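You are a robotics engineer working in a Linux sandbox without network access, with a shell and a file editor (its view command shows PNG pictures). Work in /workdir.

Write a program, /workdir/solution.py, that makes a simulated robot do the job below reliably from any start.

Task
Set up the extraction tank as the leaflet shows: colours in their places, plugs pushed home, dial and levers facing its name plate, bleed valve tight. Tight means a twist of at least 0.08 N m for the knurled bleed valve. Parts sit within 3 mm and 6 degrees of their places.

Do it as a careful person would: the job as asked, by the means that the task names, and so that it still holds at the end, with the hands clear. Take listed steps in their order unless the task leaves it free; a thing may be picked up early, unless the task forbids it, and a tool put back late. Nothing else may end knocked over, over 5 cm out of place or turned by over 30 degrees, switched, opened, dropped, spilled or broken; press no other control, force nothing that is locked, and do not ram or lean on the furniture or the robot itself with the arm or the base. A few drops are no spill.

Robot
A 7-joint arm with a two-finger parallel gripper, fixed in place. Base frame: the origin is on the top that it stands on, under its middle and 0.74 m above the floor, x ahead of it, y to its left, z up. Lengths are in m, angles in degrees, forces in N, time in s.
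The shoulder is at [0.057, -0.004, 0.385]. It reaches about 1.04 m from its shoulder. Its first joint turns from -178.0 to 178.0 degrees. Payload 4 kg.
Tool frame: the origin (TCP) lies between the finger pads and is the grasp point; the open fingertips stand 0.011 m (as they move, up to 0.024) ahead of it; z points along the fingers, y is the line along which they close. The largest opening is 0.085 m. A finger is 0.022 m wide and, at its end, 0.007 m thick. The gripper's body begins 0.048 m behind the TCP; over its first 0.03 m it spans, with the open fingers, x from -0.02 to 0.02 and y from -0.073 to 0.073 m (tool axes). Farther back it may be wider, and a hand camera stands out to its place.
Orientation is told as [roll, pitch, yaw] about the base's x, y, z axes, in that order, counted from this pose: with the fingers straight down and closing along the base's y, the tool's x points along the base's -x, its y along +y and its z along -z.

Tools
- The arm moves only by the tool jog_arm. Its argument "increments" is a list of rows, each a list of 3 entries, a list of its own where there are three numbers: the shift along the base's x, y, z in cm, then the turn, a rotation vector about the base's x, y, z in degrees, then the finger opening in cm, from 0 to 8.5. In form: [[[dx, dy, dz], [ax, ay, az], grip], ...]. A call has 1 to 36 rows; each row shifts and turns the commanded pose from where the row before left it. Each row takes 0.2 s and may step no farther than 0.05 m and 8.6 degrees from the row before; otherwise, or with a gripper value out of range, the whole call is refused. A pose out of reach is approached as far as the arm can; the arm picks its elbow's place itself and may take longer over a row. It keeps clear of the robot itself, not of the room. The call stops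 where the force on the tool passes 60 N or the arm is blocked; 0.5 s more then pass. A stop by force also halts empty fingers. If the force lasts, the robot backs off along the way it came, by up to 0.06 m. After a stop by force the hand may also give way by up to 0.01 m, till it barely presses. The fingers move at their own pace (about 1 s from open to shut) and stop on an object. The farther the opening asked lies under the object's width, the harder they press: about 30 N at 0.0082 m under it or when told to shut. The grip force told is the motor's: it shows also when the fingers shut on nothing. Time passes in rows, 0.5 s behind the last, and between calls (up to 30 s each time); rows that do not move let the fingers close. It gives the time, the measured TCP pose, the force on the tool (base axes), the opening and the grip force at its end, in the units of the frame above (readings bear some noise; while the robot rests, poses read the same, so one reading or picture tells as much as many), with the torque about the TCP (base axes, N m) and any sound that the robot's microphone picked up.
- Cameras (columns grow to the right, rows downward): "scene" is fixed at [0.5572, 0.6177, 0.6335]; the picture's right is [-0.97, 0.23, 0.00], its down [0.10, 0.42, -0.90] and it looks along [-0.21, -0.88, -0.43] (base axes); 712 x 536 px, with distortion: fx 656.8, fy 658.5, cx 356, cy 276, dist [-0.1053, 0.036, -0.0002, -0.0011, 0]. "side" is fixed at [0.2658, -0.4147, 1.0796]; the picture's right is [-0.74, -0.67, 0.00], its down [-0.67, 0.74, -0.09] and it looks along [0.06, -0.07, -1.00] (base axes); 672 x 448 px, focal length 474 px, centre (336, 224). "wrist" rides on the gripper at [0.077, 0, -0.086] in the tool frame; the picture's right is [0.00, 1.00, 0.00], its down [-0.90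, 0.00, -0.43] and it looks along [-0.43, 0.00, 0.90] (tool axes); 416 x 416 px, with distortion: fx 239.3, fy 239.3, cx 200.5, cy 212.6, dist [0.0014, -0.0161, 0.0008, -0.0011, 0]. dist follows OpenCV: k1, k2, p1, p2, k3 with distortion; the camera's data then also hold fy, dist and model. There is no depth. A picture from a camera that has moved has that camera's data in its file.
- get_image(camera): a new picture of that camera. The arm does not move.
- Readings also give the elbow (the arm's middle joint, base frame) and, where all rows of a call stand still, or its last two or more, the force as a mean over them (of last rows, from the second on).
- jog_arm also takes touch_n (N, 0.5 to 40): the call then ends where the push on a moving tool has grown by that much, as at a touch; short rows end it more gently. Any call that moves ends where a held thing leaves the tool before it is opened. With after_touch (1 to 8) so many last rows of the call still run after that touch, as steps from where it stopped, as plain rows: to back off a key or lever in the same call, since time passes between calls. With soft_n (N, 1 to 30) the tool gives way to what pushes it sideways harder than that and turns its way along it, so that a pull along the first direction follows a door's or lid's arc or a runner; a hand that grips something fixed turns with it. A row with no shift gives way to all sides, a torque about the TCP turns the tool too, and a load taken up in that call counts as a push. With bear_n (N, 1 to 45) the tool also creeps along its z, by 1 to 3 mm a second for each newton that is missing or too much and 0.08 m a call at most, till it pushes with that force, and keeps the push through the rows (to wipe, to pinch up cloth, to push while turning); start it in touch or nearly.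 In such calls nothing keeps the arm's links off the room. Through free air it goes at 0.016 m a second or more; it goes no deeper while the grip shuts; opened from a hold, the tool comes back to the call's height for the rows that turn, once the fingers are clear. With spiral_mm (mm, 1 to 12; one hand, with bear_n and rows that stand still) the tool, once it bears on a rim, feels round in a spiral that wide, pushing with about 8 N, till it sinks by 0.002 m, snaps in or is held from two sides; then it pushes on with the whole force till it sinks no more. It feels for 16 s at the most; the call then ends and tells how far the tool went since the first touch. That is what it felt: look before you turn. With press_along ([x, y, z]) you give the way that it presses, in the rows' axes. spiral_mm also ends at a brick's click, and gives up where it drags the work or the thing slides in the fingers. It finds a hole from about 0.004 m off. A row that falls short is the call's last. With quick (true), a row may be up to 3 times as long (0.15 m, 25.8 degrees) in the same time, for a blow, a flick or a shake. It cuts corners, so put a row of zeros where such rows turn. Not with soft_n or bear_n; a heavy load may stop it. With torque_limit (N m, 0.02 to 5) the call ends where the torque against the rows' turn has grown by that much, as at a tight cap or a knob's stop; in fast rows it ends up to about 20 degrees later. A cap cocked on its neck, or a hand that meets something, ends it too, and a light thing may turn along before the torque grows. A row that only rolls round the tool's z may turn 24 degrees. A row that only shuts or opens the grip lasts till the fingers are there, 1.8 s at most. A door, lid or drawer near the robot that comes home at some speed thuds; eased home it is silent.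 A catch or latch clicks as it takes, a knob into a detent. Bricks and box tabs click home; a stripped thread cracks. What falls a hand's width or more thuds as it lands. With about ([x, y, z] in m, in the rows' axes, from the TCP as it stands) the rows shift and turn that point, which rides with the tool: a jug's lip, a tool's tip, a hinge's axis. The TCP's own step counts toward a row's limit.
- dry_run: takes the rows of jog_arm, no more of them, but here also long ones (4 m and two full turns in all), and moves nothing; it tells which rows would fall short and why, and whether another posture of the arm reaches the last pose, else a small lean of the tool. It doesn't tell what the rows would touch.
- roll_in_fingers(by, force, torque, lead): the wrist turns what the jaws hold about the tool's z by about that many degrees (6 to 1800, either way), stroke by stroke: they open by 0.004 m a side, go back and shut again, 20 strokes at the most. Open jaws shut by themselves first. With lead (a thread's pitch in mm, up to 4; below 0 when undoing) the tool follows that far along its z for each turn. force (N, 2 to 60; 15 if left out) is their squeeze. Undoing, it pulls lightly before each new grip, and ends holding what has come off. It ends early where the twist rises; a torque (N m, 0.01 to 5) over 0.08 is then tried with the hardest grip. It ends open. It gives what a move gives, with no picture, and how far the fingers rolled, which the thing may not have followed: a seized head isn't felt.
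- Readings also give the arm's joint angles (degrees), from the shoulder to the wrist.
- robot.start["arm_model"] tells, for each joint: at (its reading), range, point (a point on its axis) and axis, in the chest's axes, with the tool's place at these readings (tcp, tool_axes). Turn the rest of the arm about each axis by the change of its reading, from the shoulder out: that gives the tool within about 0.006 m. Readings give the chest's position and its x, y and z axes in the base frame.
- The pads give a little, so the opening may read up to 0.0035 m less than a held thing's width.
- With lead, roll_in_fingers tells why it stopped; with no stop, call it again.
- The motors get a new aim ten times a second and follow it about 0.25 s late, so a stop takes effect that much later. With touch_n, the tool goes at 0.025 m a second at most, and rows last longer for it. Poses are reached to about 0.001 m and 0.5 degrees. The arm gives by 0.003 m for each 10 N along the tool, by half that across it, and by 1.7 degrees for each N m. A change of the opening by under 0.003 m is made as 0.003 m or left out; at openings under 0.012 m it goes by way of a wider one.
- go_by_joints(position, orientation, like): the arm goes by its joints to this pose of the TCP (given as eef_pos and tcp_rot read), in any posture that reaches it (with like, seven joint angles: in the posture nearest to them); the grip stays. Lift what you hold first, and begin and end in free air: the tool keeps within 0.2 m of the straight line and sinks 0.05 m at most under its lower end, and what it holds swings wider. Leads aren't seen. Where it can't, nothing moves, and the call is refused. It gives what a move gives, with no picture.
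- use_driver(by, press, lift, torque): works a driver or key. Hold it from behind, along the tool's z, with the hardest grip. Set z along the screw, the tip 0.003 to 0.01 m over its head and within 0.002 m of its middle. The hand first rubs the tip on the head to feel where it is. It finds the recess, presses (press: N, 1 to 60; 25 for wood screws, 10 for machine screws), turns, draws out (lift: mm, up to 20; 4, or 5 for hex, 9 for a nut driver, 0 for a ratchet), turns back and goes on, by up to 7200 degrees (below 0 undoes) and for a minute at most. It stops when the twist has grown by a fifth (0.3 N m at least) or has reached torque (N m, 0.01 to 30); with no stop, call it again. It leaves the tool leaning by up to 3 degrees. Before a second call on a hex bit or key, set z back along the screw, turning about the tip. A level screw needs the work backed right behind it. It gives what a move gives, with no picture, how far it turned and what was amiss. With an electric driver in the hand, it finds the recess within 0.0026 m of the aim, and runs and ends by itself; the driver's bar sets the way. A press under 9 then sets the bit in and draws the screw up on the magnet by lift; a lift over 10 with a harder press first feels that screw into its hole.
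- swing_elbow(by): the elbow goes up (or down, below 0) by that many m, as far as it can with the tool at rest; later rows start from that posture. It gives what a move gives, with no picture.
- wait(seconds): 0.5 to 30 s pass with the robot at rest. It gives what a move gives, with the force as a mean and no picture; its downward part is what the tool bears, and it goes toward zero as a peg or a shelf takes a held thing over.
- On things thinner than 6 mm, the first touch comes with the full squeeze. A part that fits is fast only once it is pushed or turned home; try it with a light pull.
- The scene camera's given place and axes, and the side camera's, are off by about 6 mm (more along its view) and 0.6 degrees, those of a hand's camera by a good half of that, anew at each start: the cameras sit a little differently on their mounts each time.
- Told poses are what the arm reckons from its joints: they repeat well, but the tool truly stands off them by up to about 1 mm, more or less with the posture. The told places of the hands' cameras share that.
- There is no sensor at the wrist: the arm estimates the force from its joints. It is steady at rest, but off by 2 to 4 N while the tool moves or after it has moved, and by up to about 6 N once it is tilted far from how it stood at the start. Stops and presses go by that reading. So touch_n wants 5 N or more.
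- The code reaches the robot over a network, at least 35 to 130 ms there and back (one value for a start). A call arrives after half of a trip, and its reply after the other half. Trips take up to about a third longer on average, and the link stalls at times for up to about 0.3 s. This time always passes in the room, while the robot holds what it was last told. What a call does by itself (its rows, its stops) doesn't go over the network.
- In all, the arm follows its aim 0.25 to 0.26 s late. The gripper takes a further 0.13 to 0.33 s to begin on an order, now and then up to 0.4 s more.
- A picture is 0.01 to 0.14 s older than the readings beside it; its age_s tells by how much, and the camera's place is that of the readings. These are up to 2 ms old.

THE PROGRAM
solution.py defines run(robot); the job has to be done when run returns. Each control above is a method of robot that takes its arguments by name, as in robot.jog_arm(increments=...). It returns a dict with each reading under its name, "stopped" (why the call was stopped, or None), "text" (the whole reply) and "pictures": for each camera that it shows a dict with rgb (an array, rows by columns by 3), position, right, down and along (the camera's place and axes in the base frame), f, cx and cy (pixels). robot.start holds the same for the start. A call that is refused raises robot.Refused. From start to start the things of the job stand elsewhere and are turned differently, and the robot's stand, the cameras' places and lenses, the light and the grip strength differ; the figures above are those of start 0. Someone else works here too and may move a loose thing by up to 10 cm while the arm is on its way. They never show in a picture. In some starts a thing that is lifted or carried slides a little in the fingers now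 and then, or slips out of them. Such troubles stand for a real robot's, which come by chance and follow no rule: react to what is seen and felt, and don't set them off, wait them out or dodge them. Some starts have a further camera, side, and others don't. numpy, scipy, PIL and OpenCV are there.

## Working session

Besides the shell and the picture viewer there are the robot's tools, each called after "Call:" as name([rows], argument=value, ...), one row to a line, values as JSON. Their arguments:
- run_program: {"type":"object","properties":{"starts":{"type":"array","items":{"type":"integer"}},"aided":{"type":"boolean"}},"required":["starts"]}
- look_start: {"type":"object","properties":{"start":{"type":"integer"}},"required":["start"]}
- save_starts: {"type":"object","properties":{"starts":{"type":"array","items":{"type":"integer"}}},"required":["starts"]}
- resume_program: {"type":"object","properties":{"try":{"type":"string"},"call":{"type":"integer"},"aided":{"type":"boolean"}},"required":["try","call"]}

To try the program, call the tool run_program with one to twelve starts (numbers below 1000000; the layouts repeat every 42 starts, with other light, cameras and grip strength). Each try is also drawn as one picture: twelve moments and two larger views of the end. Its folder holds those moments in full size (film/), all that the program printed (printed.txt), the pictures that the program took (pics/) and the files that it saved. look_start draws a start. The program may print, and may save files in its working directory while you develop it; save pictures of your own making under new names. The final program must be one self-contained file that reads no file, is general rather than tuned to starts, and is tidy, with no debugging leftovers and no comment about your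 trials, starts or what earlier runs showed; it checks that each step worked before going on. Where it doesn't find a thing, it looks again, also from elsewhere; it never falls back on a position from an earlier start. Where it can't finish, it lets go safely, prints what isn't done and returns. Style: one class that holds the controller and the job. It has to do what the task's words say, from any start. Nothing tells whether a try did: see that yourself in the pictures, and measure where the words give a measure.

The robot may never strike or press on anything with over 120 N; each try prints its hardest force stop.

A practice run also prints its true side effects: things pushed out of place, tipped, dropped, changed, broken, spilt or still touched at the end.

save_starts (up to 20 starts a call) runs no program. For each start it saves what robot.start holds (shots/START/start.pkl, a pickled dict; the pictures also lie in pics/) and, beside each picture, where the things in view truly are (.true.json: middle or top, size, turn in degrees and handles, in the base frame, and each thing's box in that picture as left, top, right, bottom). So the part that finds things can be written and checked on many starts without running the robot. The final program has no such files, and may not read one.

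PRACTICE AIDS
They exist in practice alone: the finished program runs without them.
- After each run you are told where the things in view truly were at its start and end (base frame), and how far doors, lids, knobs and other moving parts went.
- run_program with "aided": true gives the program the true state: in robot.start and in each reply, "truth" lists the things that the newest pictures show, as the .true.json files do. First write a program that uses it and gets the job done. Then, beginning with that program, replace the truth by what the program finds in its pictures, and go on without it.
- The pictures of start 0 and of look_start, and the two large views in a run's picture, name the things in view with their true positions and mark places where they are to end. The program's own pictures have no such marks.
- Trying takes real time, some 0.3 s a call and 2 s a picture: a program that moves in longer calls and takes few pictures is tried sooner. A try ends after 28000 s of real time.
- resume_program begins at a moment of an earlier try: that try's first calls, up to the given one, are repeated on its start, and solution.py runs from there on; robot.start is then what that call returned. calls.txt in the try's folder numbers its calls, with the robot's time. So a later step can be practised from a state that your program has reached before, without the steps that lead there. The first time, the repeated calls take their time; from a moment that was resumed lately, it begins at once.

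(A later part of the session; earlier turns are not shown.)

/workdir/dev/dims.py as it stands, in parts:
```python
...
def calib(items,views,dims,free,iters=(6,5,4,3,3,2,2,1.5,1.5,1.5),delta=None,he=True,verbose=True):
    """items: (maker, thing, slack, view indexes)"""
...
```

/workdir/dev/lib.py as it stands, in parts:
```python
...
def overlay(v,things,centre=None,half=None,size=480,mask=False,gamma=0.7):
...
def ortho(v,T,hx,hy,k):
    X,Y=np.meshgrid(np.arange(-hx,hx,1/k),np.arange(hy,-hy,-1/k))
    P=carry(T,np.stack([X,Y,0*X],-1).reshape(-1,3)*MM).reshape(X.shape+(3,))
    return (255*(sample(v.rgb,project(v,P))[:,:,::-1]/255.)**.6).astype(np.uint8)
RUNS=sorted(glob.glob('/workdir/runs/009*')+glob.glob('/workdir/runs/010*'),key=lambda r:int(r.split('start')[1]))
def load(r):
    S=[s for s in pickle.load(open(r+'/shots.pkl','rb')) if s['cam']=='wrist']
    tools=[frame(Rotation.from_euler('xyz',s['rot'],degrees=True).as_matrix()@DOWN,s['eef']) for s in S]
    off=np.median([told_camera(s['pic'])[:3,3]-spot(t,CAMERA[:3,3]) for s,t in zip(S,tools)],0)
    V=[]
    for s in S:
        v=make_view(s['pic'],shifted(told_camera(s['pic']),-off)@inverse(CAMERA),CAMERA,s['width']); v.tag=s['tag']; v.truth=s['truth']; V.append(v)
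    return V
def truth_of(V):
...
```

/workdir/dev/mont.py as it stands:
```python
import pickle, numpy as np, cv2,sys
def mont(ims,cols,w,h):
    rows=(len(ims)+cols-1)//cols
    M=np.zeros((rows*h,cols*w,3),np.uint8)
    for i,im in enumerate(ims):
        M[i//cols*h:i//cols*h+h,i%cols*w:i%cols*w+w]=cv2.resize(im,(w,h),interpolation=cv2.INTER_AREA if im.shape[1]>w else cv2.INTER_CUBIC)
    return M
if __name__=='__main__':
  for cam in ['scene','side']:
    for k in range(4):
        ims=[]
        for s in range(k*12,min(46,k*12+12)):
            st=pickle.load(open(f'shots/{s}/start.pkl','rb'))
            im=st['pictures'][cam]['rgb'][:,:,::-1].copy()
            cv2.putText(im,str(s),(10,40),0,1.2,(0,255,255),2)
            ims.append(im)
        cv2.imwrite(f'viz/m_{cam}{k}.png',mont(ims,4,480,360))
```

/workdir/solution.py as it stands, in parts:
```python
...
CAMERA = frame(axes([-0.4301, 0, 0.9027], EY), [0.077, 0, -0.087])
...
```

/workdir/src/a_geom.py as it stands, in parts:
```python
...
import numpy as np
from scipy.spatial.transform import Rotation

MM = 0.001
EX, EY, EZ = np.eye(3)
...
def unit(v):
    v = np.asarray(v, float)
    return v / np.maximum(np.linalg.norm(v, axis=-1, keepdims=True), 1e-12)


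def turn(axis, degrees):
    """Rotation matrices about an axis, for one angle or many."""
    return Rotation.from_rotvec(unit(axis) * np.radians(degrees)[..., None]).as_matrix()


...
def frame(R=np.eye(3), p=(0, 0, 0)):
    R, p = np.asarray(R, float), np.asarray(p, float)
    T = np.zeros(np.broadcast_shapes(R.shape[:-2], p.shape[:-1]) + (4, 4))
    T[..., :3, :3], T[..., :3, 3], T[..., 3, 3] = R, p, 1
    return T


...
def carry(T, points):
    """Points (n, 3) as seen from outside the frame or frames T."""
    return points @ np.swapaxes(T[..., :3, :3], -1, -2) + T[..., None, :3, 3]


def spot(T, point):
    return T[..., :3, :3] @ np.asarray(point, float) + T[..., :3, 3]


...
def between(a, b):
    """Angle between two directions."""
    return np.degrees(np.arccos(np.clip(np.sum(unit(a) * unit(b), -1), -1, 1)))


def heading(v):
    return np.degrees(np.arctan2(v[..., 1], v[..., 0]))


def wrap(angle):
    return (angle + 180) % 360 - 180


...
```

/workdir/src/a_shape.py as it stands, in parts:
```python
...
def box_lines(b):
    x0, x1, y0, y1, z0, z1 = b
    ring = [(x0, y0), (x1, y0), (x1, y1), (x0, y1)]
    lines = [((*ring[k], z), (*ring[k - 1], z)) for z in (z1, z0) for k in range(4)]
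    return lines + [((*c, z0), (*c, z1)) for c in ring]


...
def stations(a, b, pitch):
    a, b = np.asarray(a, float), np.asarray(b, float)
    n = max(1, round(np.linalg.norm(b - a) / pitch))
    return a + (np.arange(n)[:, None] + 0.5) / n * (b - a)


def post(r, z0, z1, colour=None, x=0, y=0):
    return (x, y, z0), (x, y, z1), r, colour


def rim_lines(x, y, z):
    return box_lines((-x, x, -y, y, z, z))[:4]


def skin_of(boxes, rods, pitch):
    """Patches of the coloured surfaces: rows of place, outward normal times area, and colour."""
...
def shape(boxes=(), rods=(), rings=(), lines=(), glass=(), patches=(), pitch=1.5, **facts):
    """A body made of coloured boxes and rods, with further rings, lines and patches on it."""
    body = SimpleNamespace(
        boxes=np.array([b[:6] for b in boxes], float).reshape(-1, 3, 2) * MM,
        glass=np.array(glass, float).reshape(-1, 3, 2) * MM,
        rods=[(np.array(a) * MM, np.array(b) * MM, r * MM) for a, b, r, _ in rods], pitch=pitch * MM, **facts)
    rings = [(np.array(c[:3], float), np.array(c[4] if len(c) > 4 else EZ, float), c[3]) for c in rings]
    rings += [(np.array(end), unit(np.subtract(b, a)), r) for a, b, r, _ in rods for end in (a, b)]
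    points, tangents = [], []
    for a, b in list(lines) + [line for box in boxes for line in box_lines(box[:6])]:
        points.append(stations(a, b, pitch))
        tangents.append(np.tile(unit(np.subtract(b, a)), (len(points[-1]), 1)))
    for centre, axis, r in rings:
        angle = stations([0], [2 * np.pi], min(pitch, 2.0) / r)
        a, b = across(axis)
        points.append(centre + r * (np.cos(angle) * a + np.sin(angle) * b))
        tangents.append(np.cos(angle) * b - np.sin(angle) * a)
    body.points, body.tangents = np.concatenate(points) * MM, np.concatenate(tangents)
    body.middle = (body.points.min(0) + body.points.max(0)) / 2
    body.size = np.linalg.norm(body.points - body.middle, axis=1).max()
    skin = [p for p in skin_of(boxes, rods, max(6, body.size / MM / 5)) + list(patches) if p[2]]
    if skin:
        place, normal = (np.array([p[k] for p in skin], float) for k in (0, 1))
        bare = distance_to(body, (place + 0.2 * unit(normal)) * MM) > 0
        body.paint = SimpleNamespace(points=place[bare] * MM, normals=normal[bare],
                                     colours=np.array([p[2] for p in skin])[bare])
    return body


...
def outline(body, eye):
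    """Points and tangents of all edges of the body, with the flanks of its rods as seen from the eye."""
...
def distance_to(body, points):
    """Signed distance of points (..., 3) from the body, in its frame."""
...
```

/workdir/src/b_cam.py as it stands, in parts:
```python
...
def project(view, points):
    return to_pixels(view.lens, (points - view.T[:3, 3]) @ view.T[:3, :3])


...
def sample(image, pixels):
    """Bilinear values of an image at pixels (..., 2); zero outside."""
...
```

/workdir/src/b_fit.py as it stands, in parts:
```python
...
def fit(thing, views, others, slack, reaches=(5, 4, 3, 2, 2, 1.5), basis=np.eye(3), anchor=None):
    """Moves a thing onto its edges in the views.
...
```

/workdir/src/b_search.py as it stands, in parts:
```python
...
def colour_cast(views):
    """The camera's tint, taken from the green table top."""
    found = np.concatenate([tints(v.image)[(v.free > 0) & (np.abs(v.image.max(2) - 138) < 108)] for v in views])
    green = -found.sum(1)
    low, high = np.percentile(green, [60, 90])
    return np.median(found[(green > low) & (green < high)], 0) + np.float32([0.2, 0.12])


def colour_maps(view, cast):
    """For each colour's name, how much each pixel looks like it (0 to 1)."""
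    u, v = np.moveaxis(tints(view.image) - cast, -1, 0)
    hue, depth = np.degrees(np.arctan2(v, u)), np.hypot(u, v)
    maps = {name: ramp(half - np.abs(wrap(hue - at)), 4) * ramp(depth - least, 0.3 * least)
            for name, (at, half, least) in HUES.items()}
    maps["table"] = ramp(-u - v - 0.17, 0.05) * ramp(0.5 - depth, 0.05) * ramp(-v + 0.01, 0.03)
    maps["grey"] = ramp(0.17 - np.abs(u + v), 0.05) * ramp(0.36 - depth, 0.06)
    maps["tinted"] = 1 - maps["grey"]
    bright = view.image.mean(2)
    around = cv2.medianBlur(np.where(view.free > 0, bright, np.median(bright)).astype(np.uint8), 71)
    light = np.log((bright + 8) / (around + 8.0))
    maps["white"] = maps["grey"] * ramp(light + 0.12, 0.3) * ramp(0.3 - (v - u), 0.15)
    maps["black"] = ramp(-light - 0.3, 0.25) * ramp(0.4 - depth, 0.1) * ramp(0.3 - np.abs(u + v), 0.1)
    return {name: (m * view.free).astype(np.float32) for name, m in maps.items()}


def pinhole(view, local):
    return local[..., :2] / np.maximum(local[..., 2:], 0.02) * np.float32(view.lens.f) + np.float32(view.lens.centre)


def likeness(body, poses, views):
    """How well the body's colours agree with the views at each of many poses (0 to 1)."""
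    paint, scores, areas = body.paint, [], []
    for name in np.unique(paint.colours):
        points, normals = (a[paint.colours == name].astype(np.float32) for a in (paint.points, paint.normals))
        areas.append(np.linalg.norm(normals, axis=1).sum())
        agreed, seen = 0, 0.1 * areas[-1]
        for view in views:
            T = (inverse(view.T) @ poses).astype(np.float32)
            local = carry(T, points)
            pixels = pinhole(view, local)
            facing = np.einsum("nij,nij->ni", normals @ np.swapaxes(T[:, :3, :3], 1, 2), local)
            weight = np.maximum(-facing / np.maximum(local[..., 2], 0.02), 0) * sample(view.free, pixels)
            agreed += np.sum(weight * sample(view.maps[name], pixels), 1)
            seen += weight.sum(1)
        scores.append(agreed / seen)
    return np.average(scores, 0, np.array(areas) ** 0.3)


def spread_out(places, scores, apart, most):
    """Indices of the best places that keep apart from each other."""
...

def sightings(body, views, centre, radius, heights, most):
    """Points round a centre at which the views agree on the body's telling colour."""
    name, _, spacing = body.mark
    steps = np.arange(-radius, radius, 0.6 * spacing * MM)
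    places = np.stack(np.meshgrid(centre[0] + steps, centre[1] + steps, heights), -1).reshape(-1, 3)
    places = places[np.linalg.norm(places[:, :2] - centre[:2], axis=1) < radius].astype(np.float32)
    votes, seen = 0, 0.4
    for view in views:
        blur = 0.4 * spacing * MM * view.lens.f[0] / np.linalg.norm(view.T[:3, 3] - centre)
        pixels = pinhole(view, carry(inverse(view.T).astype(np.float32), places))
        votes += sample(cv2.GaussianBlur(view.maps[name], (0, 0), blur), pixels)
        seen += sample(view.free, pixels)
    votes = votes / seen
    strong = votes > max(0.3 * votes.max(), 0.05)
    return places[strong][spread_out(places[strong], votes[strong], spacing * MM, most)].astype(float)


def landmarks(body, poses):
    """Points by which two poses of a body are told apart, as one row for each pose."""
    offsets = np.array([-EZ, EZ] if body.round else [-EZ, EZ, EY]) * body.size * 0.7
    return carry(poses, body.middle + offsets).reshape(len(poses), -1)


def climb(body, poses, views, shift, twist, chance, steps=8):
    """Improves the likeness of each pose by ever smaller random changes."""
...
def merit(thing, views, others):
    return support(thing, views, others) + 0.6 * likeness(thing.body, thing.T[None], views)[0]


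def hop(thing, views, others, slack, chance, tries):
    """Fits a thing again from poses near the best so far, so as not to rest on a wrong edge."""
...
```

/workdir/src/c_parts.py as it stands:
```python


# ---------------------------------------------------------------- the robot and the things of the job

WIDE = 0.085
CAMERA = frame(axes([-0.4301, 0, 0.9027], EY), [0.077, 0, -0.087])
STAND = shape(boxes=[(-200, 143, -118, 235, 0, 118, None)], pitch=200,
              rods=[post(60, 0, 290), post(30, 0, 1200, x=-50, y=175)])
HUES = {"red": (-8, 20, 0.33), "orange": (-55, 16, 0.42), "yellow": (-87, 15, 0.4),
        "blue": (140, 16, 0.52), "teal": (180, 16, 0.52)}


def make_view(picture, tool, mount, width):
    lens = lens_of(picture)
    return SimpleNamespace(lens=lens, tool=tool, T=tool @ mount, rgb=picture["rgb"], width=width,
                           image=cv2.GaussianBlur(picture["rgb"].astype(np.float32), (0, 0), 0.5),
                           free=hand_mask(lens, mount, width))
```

View /workdir/viz/a.png

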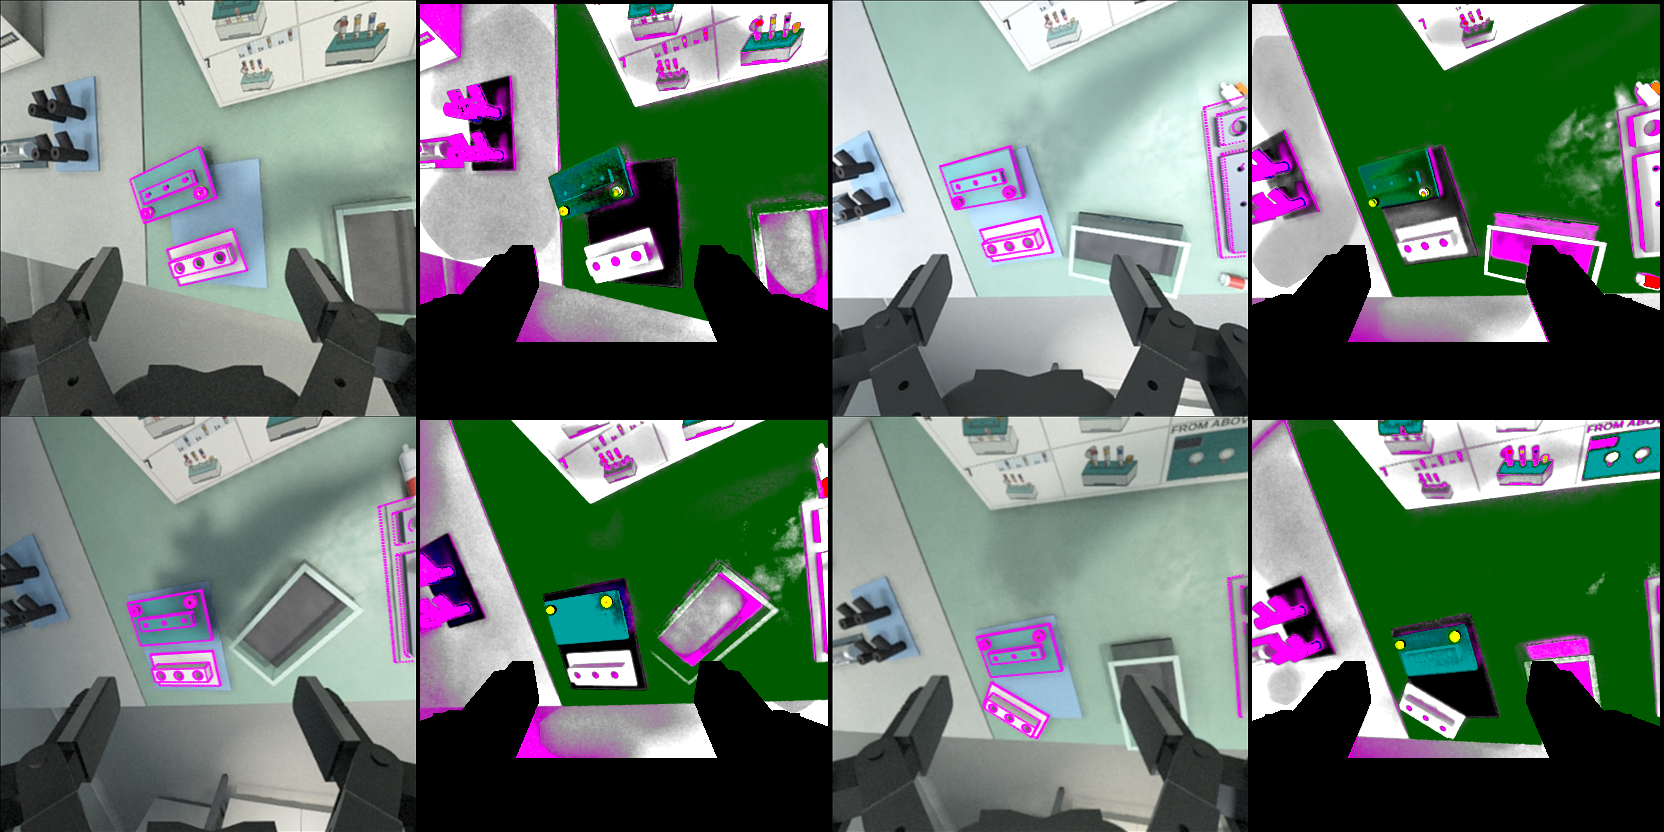

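```bash
cd /workdir; python3 - <<'E'
s=open('src/c_parts.py').read()
s=s.replace('"teal": (180, 16, 0.52)','"teal": (180, 14, 0.36)')
open('src/c_parts.py','w').write(s)
s=open('src/b_search.py').read()
s=s.replace("def sightings(body, views, centre, radius, heights, most):","def sightings(body, views, centre, radius, top, most):")
s=s.replace("centre[1] + steps, heights), -1)","centre[1] + steps, np.array(body.heights) * MM), -1)")
s=s.replace("    places = places[np.linalg.norm(places[:, :2] - centre[:2], axis=1) < radius].astype(np.float32)\n",
"    places = places[(np.linalg.norm(places[:, :2] - centre[:2], axis=1) < radius) & (inset(top, places) > -0.01)]\n    places = places.astype(np.float32)\n")
s=s.replace("votes.max(), 0.05)","votes.max(initial=0), 0.05)")
s=s.replace('''def pinhole(''','''def table_top(views):
    """The outline of the green top, as rows of inward normal and offset."""
    steps = np.arange(-1.2, 1.2, 0.005)
    places = np.stack(np.meshgrid(steps, steps, [0.0]), -1)[:, :, 0]
    green = sum(sample(v.maps["table"], project(v, places)) for v in views)
    green = green > 0.6 * sum(sample(v.free, project(v, places)) for v in views) + 0.05
    green = cv2.morphologyEx(green.astype(np.uint8), cv2.MORPH_OPEN, np.ones((5, 5), np.uint8))
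    _, labels, stats, _ = cv2.connectedComponentsWithStats(cv2.dilate(green, np.ones((9, 9), np.uint8)))
    green = (green > 0) & (labels == 1 + stats[1:, cv2.CC_STAT_AREA].argmax())
    return -ConvexHull(places[green][:, :2]).equations


def inset(top, points):
    """How far points lie inside the table's outline."""
    return np.min(points[..., :2] @ top[:, :2].T + top[:, 2], -1)


def pinhole(''')
s+='''

def candidates(body, views, others, centre, radius, top, chance):
    """Things that might be the body somewhere round a centre, each with its merit, the best first."""
    places = sightings(body, views, centre, radius, top, 12000 // len(body.rests))
    if not len(places):
        return []
    poses = frame(body.rests, places[:, None] - body.rests @ body.mark[1] * MM).reshape(-1, 4, 4)
    lowest = carry(poses, body.points[::10])[..., 2].min(1)
    poses = poses[lowest > -8 * MM]
    scores = likeness(body, poses, views)
    poses = poses[spread_out(landmarks(body, poses), scores, body.size * 0.8, 24)]
    if not len(poses):
        return []
    slack = np.array(body.slack)
    poses, scores = climb(body, poses, views, 0.6 * slack[:3], 0.7 * slack[3:], chance)
    found = []
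    for T in poses[spread_out(landmarks(body, poses), scores, body.size * 0.4, 14)]:
        found.append(SimpleNamespace(body=body, T=T))
        fit(found[-1], views, others, slack)
        found[-1].merit = merit(found[-1], views, others)
    found.sort(key=lambda thing: -thing.merit)
    for thing in found[:5]:
        thing.merit = hop(thing, views, others, slack, chance, 8)
    return sorted(found, key=lambda thing: -thing.merit)
'''
open('src/b_search.py','w').write(s)
s=open('src/a_geom.py').read()
s=s.replace("from scipy.spatial.transform","from scipy.spatial import ConvexHull\nfrom scipy.spatial.transform")
open('src/a_geom.py','w').write(s)
E
cat > dev/models.py <<'E'
D=dict(tr=9,ti=7.6,tb0=30,tb1=45,tbr=9.2,
 ctr=2.9,ctl=9,cr=9,cc=12,cb0=41,cb1=63,cbr=9.3,cf=11,cfz=69,ci=7.6,ch=71,
 str=2.9,stl=9,sr=7.3,sh=35,si=3.3,sz=20,ss=2.5,p0=11.5,p1=18.5,pz0=11.5,pz1=28.5,pw=2.2,
 gr=21,gw=10,gz=46,gd=19,gs=4.5,gh0=13,gh1=20,ghr=6.5,gn=4,
 vr=13,v0=17,vs=5,vh=29)
if os.path.exists('/workdir/dev/D.pkl'): D.update(pickle.load(open('/workdir/dev/D.pkl','rb')))
def attitudes(*groups):
    return np.concatenate([(turn(EZ,np.arange(0,360,step))[:,None]@turn(EX,tip)@turn(EZ,np.array(rolls,float))).reshape(-1,3,3) for step,tip,rolls in groups])
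SM=dict(slack=[5,5,5,15,15,15]); BIG=dict(slack=[20,20,.01,.01,.01,10],round=False,pitch=4,rests=attitudes((20,0,[0])))
def tube(d,c='red'): return shape(rods=[post(d['tr'],0,50),post(d['tbr'],d['tb0'],d['tb1'],c)],rings=[(0,0,50,d['ti'])],round=True,mark=(c,[0,0,37.],7),heights=[9,16,23,30,37,44],rests=attitudes((360,0,[0]),(360,180,[0]),(20,90,[0]),(45,60,[0])),**SM)
def cart(d,c='red'): return shape(rods=[post(d['ctr'],0,d['ctl'],'white'),post(d['cr'],d['cc'],d['cfz'],'white'),post(d['cbr'],d['cb0'],d['cb1'],c),post(d['cf'],d['cfz'],d['ch'])],rings=[(0,0,d['ch'],d['ci'])],round=True,mark=(c,[0,0,52.],7),heights=np.arange(10,75,7),rests=attitudes((360,0,[0]),(360,180,[0]),(60,15,[0]),(20,88,[0]),(30,70,[0]),(30,106,[0])),**SM)
def cock(d): return shape(rods=[post(d['str'],0,d['stl'],'white'),post(d['sr'],d['stl'],d['sh'],'white'),((0,-6,d['sz']),(0,-d['p0'],d['sz']),d['ss'],None)],boxes=[(-d['pw'],d['pw'],-d['p1'],-d['p0'],d['pz0'],d['pz1'],'orange')],rings=[(0,0,d['sh'],d['si'])],round=False,mark=('orange',[0,-15,20.],5),heights=np.arange(3,40,5),rests=attitudes((30,0,[0]),(45,180,[0]),(24,90,[-75,75,-130,130])),**SM)
def gauge(d): return shape(rods=[post(d['gs'],0,d['gh0'],'yellow'),post(d['ghr'],d['gh0'],d['gh1'],'yellow'),post(d['gn'],d['gh1'],27),((0,-d['gw'],d['gz']),(0,d['gw'],d['gz']),d['gr'],'black'),((0,-d['gw']-.3,d['gz']),(0,-d['gw'],d['gz']),d['gd'],'white')],round=False,mark=('black',[0,0,46.],12),heights=[11,20,30,45,55],rests=attitudes((30,0,[0]),(30,88,[0,180]),(45,40,[0,180])),**SM)
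def valve(d): return shape(rods=[post(d['vs'],0,d['v0']),post(d['vr'],d['v0'],d['vh'],'yellow')],round=True,mark=('yellow',[0,0,23.],8),heights=[6,13,22,32],rests=attitudes((360,0,[0]),(360,180,[0]),(30,70,[0]),(30,90,[0])),**SM)
def halo(x,y,c='table'): return [(p,EZ*(x*y/15),c) for a,b in rim_lines(x,y,0) for p in stations(a,b,25)]
TANK=shape(boxes=[(-88,88,-50,50,0,9,'grey')],lines=rim_lines(88,50,72)+rim_lines(80,42,72),patches=halo(98,60),mark=('grey',[0,0,9.],20),heights=[9],**BIG)
RACK=shape(boxes=[(-79,79,-41,41,0,3.5,'white'),(-66,66,-16,16,3.5,30,'white')],rings=[(x,0,30,9.8) for x in(-46,0,46)],patches=halo(89,51,'tinted'),mark=('white',[0,0,15.],20),heights=[21],**BIG)
LID=shape(boxes=[(-88,88,-50,50,8,16,'teal'),(-62,62,-13,13,16,30,'teal')],rods=[post(9.7,16,30,'yellow',x,33) for x in(-66,66)],rings=[(x,0,30,3.4) for x in(-46,0,46)]+[(-66,33,30,5.3),(66,33,30,5.6)],mark=('teal',[0,0,20.],20),heights=[26],**BIG)
BOARD=shape(boxes=[(-85,85,-120,120,0,6,'grey'),(-72,72,-105,50,6,20,'grey'),(-72,72,64,106,6,24,'grey')],rings=[(x,y,20,3.5) for x in(-50,0,50) for y in(28,-25)]+[(x,85,24,10) for x in(-50,0,50)]+[(-40,-85,20,4.8)],patches=halo(95,130),mark=('grey',[0,0,15.],25),heights=[15],**BIG)
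def leaflet(y0=-96.,y1=37.,h=265.):
    c=[(-210,y0,0),(210,y0,0),(210,y1,h),(-210,y1,h)]; n=unit([0,-h,y1-y0])
    return shape(lines=[(c[k],c[k-1]) for k in range(4)],glass=[(-212,212,y0+(y1-y0)*k/12-2,100,0,h*(k+1)/12) for k in range(12)],
      patches=[((x,y0+(y1-y0)*s,h*s),n*1000,'grey') for x in np.linspace(-195,195,9) for s in (0.04,0.2,0.45,0.7)]+[((x,y0-15,0),EZ*1000,'table') for x in np.linspace(-200,200,15)]+[((x,y0+(y1-y0)*s,h*s),n*1000,'table') for x in (-225,225) for s in (0,.1,.2,.3)],
      mark=('grey',[0,y0+(y1-y0)*.15,h*.15],30),heights=[h*.15],**BIG)
LEAFLET=leaflet()
E
cat > dev/t_big.py <<'E'
exec(open('/workdir/dev/lib.py').read()); exec(open('/workdir/dev/models.py').read())
rng=np.random.default_rng(0); ims=[]
for r in RUNS:
    V=load(r); TR=truth_of(V); V=V[:3]; cast=colour_cast(V)
    for v in V: v.maps=colour_maps(v,cast)
    out=[]; c=V[0].T[:3,3]*[1,1,0]; top=table_top(V); th=[]
    for name,body in (('leaflet',LEAFLET),('cartridge board',BOARD),('extraction tank',TANK),('teal tank lid',LID),('white tube rack',RACK)):
        t0=time.time(); res=candidates(body,V,[],c,0.6,top,rng); t=res[0]; tr=TR.get(name,dict(centre=[0,0],yaw=0)); th.append(t)
        e=np.linalg.norm(t.T[:2,3]-tr['centre'][:2])
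        alt=[a for a in res if np.linalg.norm(a.T[:2,3]-t.T[:2,3])>0.04]
        out.append('%s e%.0f y%.0f %.2f/%s'%(name.split()[-1],e/MM,wrap(heading(t.T[:3,0])-tr['yaw']),t.merit,'%.2f'%alt[0].merit if alt else '-'))
    print(r[-7:],' | '.join(out),'%.1fs'%(time.time()-t0)); ims.append(overlay(V[0],th,size=416))
cv2.imwrite('/workdir/viz/a.png',mont(ims[:8],4,416,416))
E
python3 dev/t_big.py
```

```text
_start0 leaflet e491 y-99 0.77/0.69 | board e4 y-1 1.14/0.67 | tank e3 y-180 1.01/0.70 | lid e6 y1 0.87/0.39 | rack e312 y-112 0.62/0.61 0.9s
_start2 leaflet e133 y-2 0.85/0.63 | board e4 y-1 1.04/0.67 | tank e5 y180 1.06/0.76 | lid e7 y-1 1.11/0.38 | rack e8 y179 1.08/0.71 1.0s
_start7 leaflet e199 y-69 0.80/0.72 | board e4 y1 0.91/0.61 | tank e6 y0 1.01/0.74 | lid e3 y-0 0.92/0.56 | rack e392 y178 0.67/0.62 0.9s
_start9 leaflet e11 y0 1.10/1.05 | board e3 y0 1.05/0.68 | tank e2 y0 1.16/0.69 | lid e5 y0 1.16/0.60 | rack e4 y-180 1.24/0.68 0.9s
start12 leaflet e1 y-4 0.86/0.73 | board e4 y0 0.93/0.63 | tank e3 y0 0.96/0.65 | lid e0 y-0 1.12/0.57 | rack e530 y-93 0.61/0.59 1.0s
start16 leaflet e354 y-99 0.72/0.70 | board e0 y-0 1.02/0.67 | tank e1 y-180 1.06/0.82 | lid e2 y-0 1.17/0.44 | rack e539 y19 0.71/0.66 0.9s
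start22 leaflet e3 y-1 0.98/0.70 | board e2 y-0 1.00/0.56 | tank e2 y-0 1.20/0.64 | lid e2 y0 1.00/0.40 | rack e520 y-119 0.73/0.69 1.0s
start23 leaflet e633 y179 1.00/0.83 | board e3 y1 0.95/0.60 | tank e2 y0 1.06/0.70 | lid e3 y0 0.94/0.41 | rack e669 y-148 0.60/0.59 1.0s
start24 leaflet e5 y-4 0.95/0.84 | board e1 y-0 1.13/0.64 | tank e0 y0 1.19/0.77 | lid e2 y-0 1.15/0.55 | rack e206 y-115 0.67/0.67 1.0s
start29 leaflet e2 y1 1.30/0.67 | board e2 y-0 1.02/0.63 | tank e2 y-180 1.08/0.79 | lid e2 y-0 1.01/0.55 | rack e2 y0 1.10/0.56 0.9s
start30 leaflet e5 y-3 0.87/0.63 | board e4 y0 0.88/0.60 | tank e5 y0 1.11/0.64 | lid e4 y-0 1.13/0.43 | rack e5 y-180 1.05/0.65 1.1s
start33 leaflet e534 y109 0.92/0.86 | board e7 y-0 0.94/0.61 | tank e8 y180 1.20/0.81 | lid e9 y-0 0.81/0.42 | rack e9 y-180 0.80/0.72 0.8s
```

View /workdir/viz/a.png

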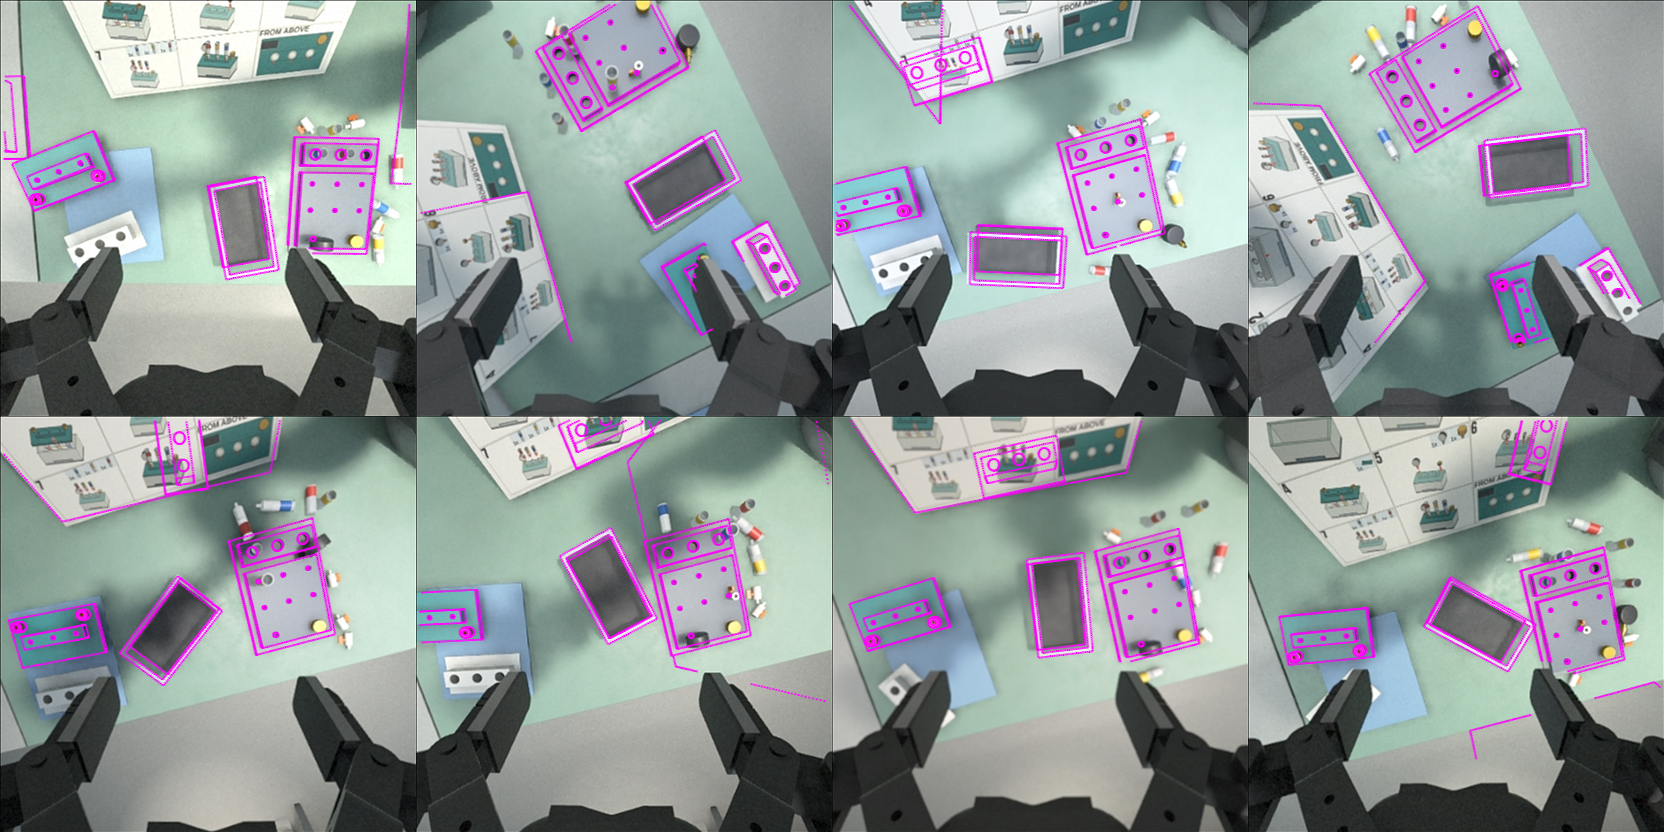

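```bash
cd /workdir; cat > /tmp/t.py <<'E'
exec(open('/workdir/dev/lib.py').read()); exec(open('/workdir/dev/models.py').read())
ims=[]
for k in (9,7,8):
    V=load(RUNS[k]); tr=truth_of(V)['leaflet']; V=V[:3]
    t=SimpleNamespace(body=LEAFLET,T=frame(turn(EZ,tr['yaw']),[*tr['centre'][:2],0])); T0=t.T
    print(tr['centre'],tr['yaw'],tr['size'])
    ims.append(ortho(V[0],t.T@frame(turn(EX,63.35),[0,-0.0295,0.1325]),240,170,1.3))
cv2.imwrite('/workdir/viz/a.png',np.hstack(ims))
E
python3 /tmp/t.py
```

```text
[0.35, -0.457, 0.133] 121.0 [0.42, 0.193, 0.265]
[0.337, -0.432, 0.133] 136.0 [0.42, 0.193, 0.265]
[0.274, -0.463, 0.133] 127.0 [0.42, 0.193, 0.265]
```

View /workdir/viz/a.png

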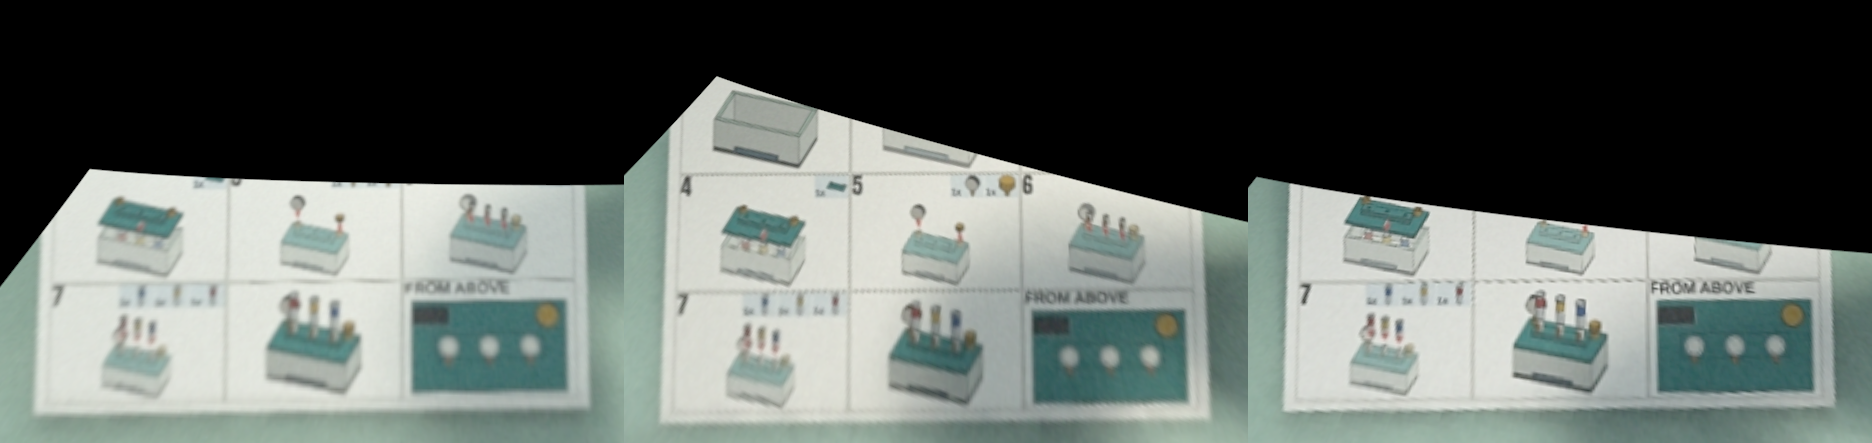

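```bash
cd /workdir; python3 - <<'E'
s=open('dev/models.py').read()
a=s.index('def leaflet(')
s=s[:a]+'''def leaflet():
    up=turn(EX,63.3)@EY; on=lambda x,s:np.array([x,-96,0])+s*up; face=1000*np.cross(EX,up)
    frames=[(-210,210,0,297),(77,195,14,85)]
    lines=[(on(*a[:2]),on(*b[:2])) for f in frames for a,b in box_lines((*f,0,0))[:4]]
    return shape(lines=lines,glass=[(-212,212,on(0,s)[1]-2,100,0,on(0,s+24.75)[2]) for s in np.arange(12)*24.75],
      patches=[(on(x,s),face,'grey') for x in (-195,-70,65,203) for s in (7,40,90,180)]+[(on(x,s),face,'teal') for x in (85,110,136,160,187) for s in (22,72)]+[((x,-111,0),EZ*1000,'table') for x in np.linspace(-200,200,15)],
      mark=('teal',on(136,50),20),heights=[45],**BIG)
LEAFLET=leaflet()
'''
s=s.replace("patches=halo(89,51,'tinted')","patches=halo(89,51,'tinted')+[((x,0,30.1),EZ*100,'black') for x in(-46,0,46)]")
open('dev/models.py','w').write(s)
s=open('src/b_search.py').read()
s=s.replace("return np.average(scores, 0, np.array(areas) ** 0.3)","return np.exp(np.average(np.log(np.array(scores) + 0.15), 0, np.array(areas) ** 0.25)) - 0.15")
open('src/b_search.py','w').write(s)
E
python3 dev/t_big.py
```

```text
_start0 leaflet e6 y-1 1.31/1.00 | board e4 y-1 1.14/0.71 | tank e3 y-180 1.01/0.71 | lid e6 y-1 0.93/0.39 | rack e50 y-0 0.72/0.57 1.1s
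_start2 leaflet e8 y-0 1.09/0.76 | board e4 y-1 1.04/0.67 | tank e5 y180 1.06/0.76 | lid e7 y-1 1.10/0.33 | rack e8 y-1 1.10/0.77 1.1s
_start7 leaflet e99 y-0 0.98/0.65 | board e5 y0 0.95/0.72 | tank e6 y0 1.01/0.72 | lid e3 y-0 0.88/0.42 | rack e1 y-1 0.92/0.64 1.0s
_start9 leaflet e158 y8 0.71/0.71 | board e3 y0 1.05/0.61 | tank e2 y-180 1.15/0.74 | lid e5 y0 1.16/0.59 | rack e4 y-180 1.25/0.51 0.9s
start12 leaflet e120 y-1 0.78/0.70 | board e6 y-0 0.92/0.63 | tank e5 y-179 0.88/0.66 | lid e0 y-0 1.11/0.52 | rack e467 y6 0.62/0.57 1.1s
start16 leaflet e387 y175 0.67/0.64 | board e0 y-0 1.02/0.66 | tank e0 y-0 1.06/0.73 | lid e2 y-0 1.14/0.43 | rack e426 y19 0.61/0.56 1.0s
start22 leaflet e106 y-1 0.79/0.65 | board e3 y-0 0.99/0.63 | tank e2 y180 1.20/0.62 | lid e2 y0 0.99/0.41 | rack e533 y61 0.68/0.55 1.0s
start23 leaflet e15 y0 1.08/0.91 | board e3 y1 0.95/0.60 | tank e2 y0 1.06/0.68 | lid e3 y0 0.94/0.41 | rack e2 y-0 1.06/0.75 1.0s
start24 leaflet e105 y0 0.90/0.67 | board e1 y-0 1.13/0.71 | tank e0 y-180 1.19/0.74 | lid e1 y-0 1.15/0.58 | rack e1 y-0 1.14/0.58 1.1s
start29 leaflet e37 y0 1.07/0.70 | board e2 y-0 1.02/0.61 | tank e2 y180 1.08/0.75 | lid e2 y-0 1.00/0.53 | rack e3 y-180 1.12/0.62 1.0s
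start30 leaflet e83 y0 1.03/0.75 | board e4 y-0 0.91/0.66 | tank e5 y0 1.12/0.63 | lid e4 y-0 1.12/0.44 | rack e5 y-180 1.06/0.47 1.1s
start33 leaflet e378 y-75 0.71/0.66 | board e8 y-180 0.79/0.60 | tank e8 y-0 1.19/0.81 | lid e9 y-0 0.80/0.42 | rack e425 y-90 0.55/0.48 1.1s
```

```bash
cd /workdir; sed -i 's/(inset(top, places) > -0.01)/(inset(top, places) > -0.7 * body.size)/' src/b_search.py; python3 dev/t_big.py
```

```text
_start0 leaflet e6 y-1 1.31/1.00 | board e4 y-1 1.14/0.67 | tank e3 y-180 1.01/0.71 | lid e6 y-1 0.93/0.39 | rack e50 y180 0.72/0.56 1.1s
_start2 leaflet e8 y-0 1.09/0.76 | board e4 y-1 1.04/0.72 | tank e5 y180 1.06/0.73 | lid e7 y-1 1.10/0.33 | rack e8 y179 1.10/0.76 1.1s
_start7 leaflet e99 y-0 0.98/0.65 | board e5 y0 0.95/0.72 | tank e6 y0 1.01/0.72 | lid e3 y-0 0.88/0.42 | rack e1 y-1 0.92/0.64 1.1s
_start9 leaflet e158 y8 0.71/0.71 | board e3 y0 1.05/0.61 | tank e2 y-180 1.15/0.68 | lid e5 y0 1.16/0.59 | rack e4 y-180 1.25/0.51 1.0s
start12 leaflet e120 y-1 0.78/0.70 | board e6 y-0 0.92/0.63 | tank e5 y-179 0.88/0.66 | lid e0 y-0 1.11/0.52 | rack e195 y94 0.62/0.57 1.0s
start16 leaflet e387 y175 0.67/0.64 | board e0 y-0 1.02/0.67 | tank e0 y-0 1.06/0.73 | lid e2 y-0 1.14/0.43 | rack e44 y178 0.70/0.58 1.0s
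start22 leaflet e106 y-1 0.79/0.65 | board e3 y-0 0.99/0.67 | tank e2 y180 1.20/0.62 | lid e2 y0 0.99/0.41 | rack e533 y61 0.68/0.55 1.1s
start23 leaflet e15 y0 1.08/0.91 | board e3 y1 0.95/0.60 | tank e2 y0 1.06/0.68 | lid e3 y0 0.94/0.41 | rack e2 y-0 1.06/0.75 1.0s
start24 leaflet e105 y0 0.90/0.67 | board e1 y-0 1.13/0.71 | tank e0 y-180 1.19/0.74 | lid e1 y-0 1.15/0.58 | rack e511 y-24 0.70/0.58 1.1s
start29 leaflet e37 y0 1.07/0.70 | board e2 y-0 1.02/0.61 | tank e2 y180 1.08/0.75 | lid e2 y-0 1.00/0.53 | rack e3 y-180 1.12/0.46 1.1s
start30 leaflet e83 y0 1.03/0.75 | board e4 y-0 0.91/0.60 | tank e5 y0 1.12/0.64 | lid e4 y-0 1.12/0.44 | rack e5 y-180 1.06/0.46 1.1s
start33 leaflet e378 y-75 0.71/0.66 | board e54 y-90 0.62/0.59 | tank e8 y-0 1.19/0.95 | lid e9 y-0 0.80/0.42 | rack e220 y-90 0.60/0.58 0.8s
```

```bash
cd /workdir; python3 - <<'E'
s=open('src/a_shape.py').read()
a=s.index('    skin = [p for p in skin_of'); b=s.index('    return body\n')
s=s[:a]+'''    skin = [p for p in skin_of(boxes, rods, max(6, body.size / MM / 5))
            if p[2] and distance_to(body, (p[0] + 0.2 * unit(p[1])) * MM) > 0] + list(patches)
    body.paint = SimpleNamespace(points=np.array([p[0] for p in skin]) * MM, normals=np.array([p[1] for p in skin]),
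                                 colours=np.array([p[2] for p in skin]))
'''+s[b:]
open('src/a_shape.py','w').write(s)
E
cat > /tmp/t.py <<'E'
exec(open('/workdir/dev/lib.py').read()); exec(open('/workdir/dev/models.py').read())
for r in [RUNS[k] for k in (0,4,6,8,11)]:
    V=load(r); TR=truth_of(V); V=V[:3]; cast=colour_cast(V)
    for v in V: v.maps=colour_maps(v,cast)
    tr=TR['white tube rack']; t=SimpleNamespace(body=RACK,T=frame(turn(EZ,tr['yaw']),[*tr['centre'][:2],.006]))
    fit(t,V,[],RACK.slack); P=RACK.paint; o=[]
    for c in np.unique(P.colours):
        b=SimpleNamespace(paint=SimpleNamespace(points=P.points[P.colours==c],normals=P.normals[P.colours==c],colours=P.colours[P.colours==c]))
        o.append((str(c),int((P.colours==c).sum()),round(float(likeness(b,t.T[None],V)[0]),2)))
    S=sightings(RACK,V,V[0].T[:3,3]*[1,1,0],0.6,table_top(V),666)
    print(r[-7:],o,merit(t,V,[]),len(S),np.linalg.norm(S[:,:2]-t.T[:2,3],axis=1).min())
E
python3 /tmp/t.py
```

```text
_start0 [('black', 3, 0.95), ('tinted', 22, 0.39), ('white', 143, 0.76)] 1.0932820264149181 257 0.01562227563182323
start12 [('black', 3, 0.75), ('tinted', 22, 0.35), ('white', 143, 0.64)] 1.0811841470388872 336 0.018682306769352695
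start22 [('black', 3, 0.87), ('tinted', 22, 0.64), ('white', 143, 0.71)] 1.1589535552075936 306 0.01621812647252514
start24 [('black', 3, 0.87), ('tinted', 22, 0.44), ('white', 143, 0.66)] 1.1392308977235455 274 0.010074840815513103
start33 [('black', 3, 0.89), ('tinted', 22, 0.07), ('white', 143, 0.7)] 0.7690590266140779 123 0.01661889358012644
```

```bash
cd /workdir; sed -i 's/    maps\["tinted"\] = 1 - maps\["grey"\]/    maps["tinted"] = ramp(depth - 0.17, 0.05)/' src/b_search.py; sed -i "s/mark=('white',\[0,0,15.\],20)/mark=('white',[0,0,15.],14)/" dev/models.py; python3 dev/t_big.py
cat > dev/t_small.py <<'E'
exec(open('/workdir/dev/lib.py').read()); exec(open('/workdir/dev/models.py').read())
exec(open('/workdir/dev/dims.py').read().split('def rect')[0].split('\n',1)[1])
rng=np.random.default_rng(0); ims=[]; store={}
for r in RUNS:
    A=load(r); TR=truth_of(A); cast=colour_cast(A[:3]); V=A[3:8]
    for v in A[:8]: v.maps=colour_maps(v,cast)
    top=table_top(A[:3]); tr=TR['cartridge board']
    board=SimpleNamespace(body=BOARD,T=frame(turn(EZ,tr['yaw']),[*tr['centre'][:2],0]))
    delta=calib([(lambda d:BOARD,board,[5,5,.05,.02,.02,2],range(8))],A[:8],{},[],verbose=False)
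    for v in A[8:]: v.T=v.tool@CAMERA@delta
    out=[]; th=[]; t0=time.time()
    for name,body in [(c+' collection tube',tube(D,c)) for c in ('red','yellow','blue')]+[(c+' sorbent cartridge',cart(D,c)) for c in ('red','yellow','blue')]+[('white stopcock',cock(D)),('vacuum gauge',gauge(D)),('knurled bleed valve',valve(D))]:
        res=candidates(body,V,[board],board.T[:3,3],0.28,top,rng)
        for k in [k for k in TR if k.startswith(name)]:
            e=np.array([np.linalg.norm(spot(t.T,body.middle)-TR[k]['centre']) for t in res]); good=e<0.008
            others=[TR[n]['centre'] for n in TR if n.startswith(name)]
            bad=[t.merit for t in res if min(np.linalg.norm(spot(t.T,body.middle)-o) for o in others)>0.008]
            if good.any():
                t=res[good.argmax()]; t.name=k; th.append(t)
                out.append('%s %.2f/%.2f%s'%(k[0]+k.split()[1][:4],t.merit,max(bad,default=0),'' if abs(between(t.T[:3,2],EZ)-TR[k]['tilt'])<8 else ' TILT'))
            else: out.append(k+' MISSED')
    print(r[-7:],delta[:3,3]/MM,' '.join(out),'%.0fs'%(time.time()-t0)); ims.append(overlay(V[0],th,board.T[:3,3],150,640))
    store[r]=(delta,board.T,{t.name:t.T for t in th})
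pickle.dump(store,open('/workdir/dev/store.pkl','wb'))
cv2.imwrite('/workdir/viz/a.png',mont(ims[:6],3,640,640))
E
python3 dev/t_small.py
```

```text
_start0 leaflet e5 y-0 1.26/0.54 | board e4 y-1 1.14/0.67 | tank e3 y-180 1.01/0.71 | lid e6 y-1 0.93/0.39 | rack e5 y180 1.21/0.79 1.1s
_start2 leaflet e12 y-2 0.89/0.61 | board e4 y-1 1.04/0.72 | tank e5 y180 1.06/0.73 | lid e7 y-1 1.10/0.33 | rack e8 y179 1.14/0.78 1.3s
_start7 leaflet e1 y-2 0.89/0.55 | board e5 y0 0.95/0.72 | tank e6 y0 1.01/0.72 | lid e3 y-0 0.88/0.42 | rack e1 y179 1.15/0.54 1.3s
_start9 leaflet e5 y0 1.27/0.53 | board e3 y0 1.05/0.61 | tank e2 y-180 1.15/0.68 | lid e5 y0 1.16/0.59 | rack e4 y-180 1.28/0.81 1.1s
start12 leaflet e7 y1 0.92/0.64 | board e6 y-0 0.92/0.63 | tank e5 y-179 0.88/0.66 | lid e0 y-0 1.11/0.52 | rack e2 y180 1.19/0.76 1.3s
start16 leaflet e424 y172 0.56/0.56 | board e0 y-0 1.02/0.67 | tank e0 y-0 1.06/0.73 | lid e2 y-0 1.14/0.43 | rack e2 y179 1.19/0.78 1.2s
start22 leaflet e2 y0 1.10/0.52 | board e3 y-0 0.99/0.67 | tank e2 y180 1.20/0.62 | lid e2 y0 0.99/0.41 | rack e1 y-0 1.21/0.68 1.3s
start23 leaflet e4 y0 1.09/0.53 | board e3 y1 0.95/0.60 | tank e2 y0 1.06/0.68 | lid e3 y0 0.94/0.41 | rack e2 y180 1.14/0.47 1.1s
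start24 leaflet e9 y-2 0.92/0.57 | board e1 y-0 1.13/0.71 | tank e0 y-180 1.19/0.74 | lid e1 y-0 1.15/0.58 | rack e1 y-0 1.23/0.57 0.9s
start29 leaflet e1 y0 1.23/0.76 | board e2 y-0 1.02/0.61 | tank e2 y180 1.08/0.75 | lid e2 y-0 1.00/0.53 | rack e42 y1 0.69/0.59 1.2s
start30 leaflet e4 y-0 1.19/0.59 | board e4 y-0 0.91/0.60 | tank e5 y0 1.12/0.64 | lid e4 y-0 1.12/0.44 | rack e5 y-180 1.11/0.72 1.2s
start33 leaflet e6 y-1 1.11/0.47 | board e54 y-90 0.62/0.59 | tank e8 y-0 1.19/0.95 | lid e9 y-0 0.80/0.42 | rack e9 y-180 1.00/0.60 1.0sTraceback (most recent call last):
  File "/workdir/dev/t_small.py", line 9, in <module>
    delta=calib([(lambda d:BOARD,board,[5,5,.05,.02,.02,2],range(8))],A[:8],{},[],verbose=False)
  File "<string>", line 8, in calib
AttributeError: 'types.SimpleNamespace' object has no attribute 'told'
```

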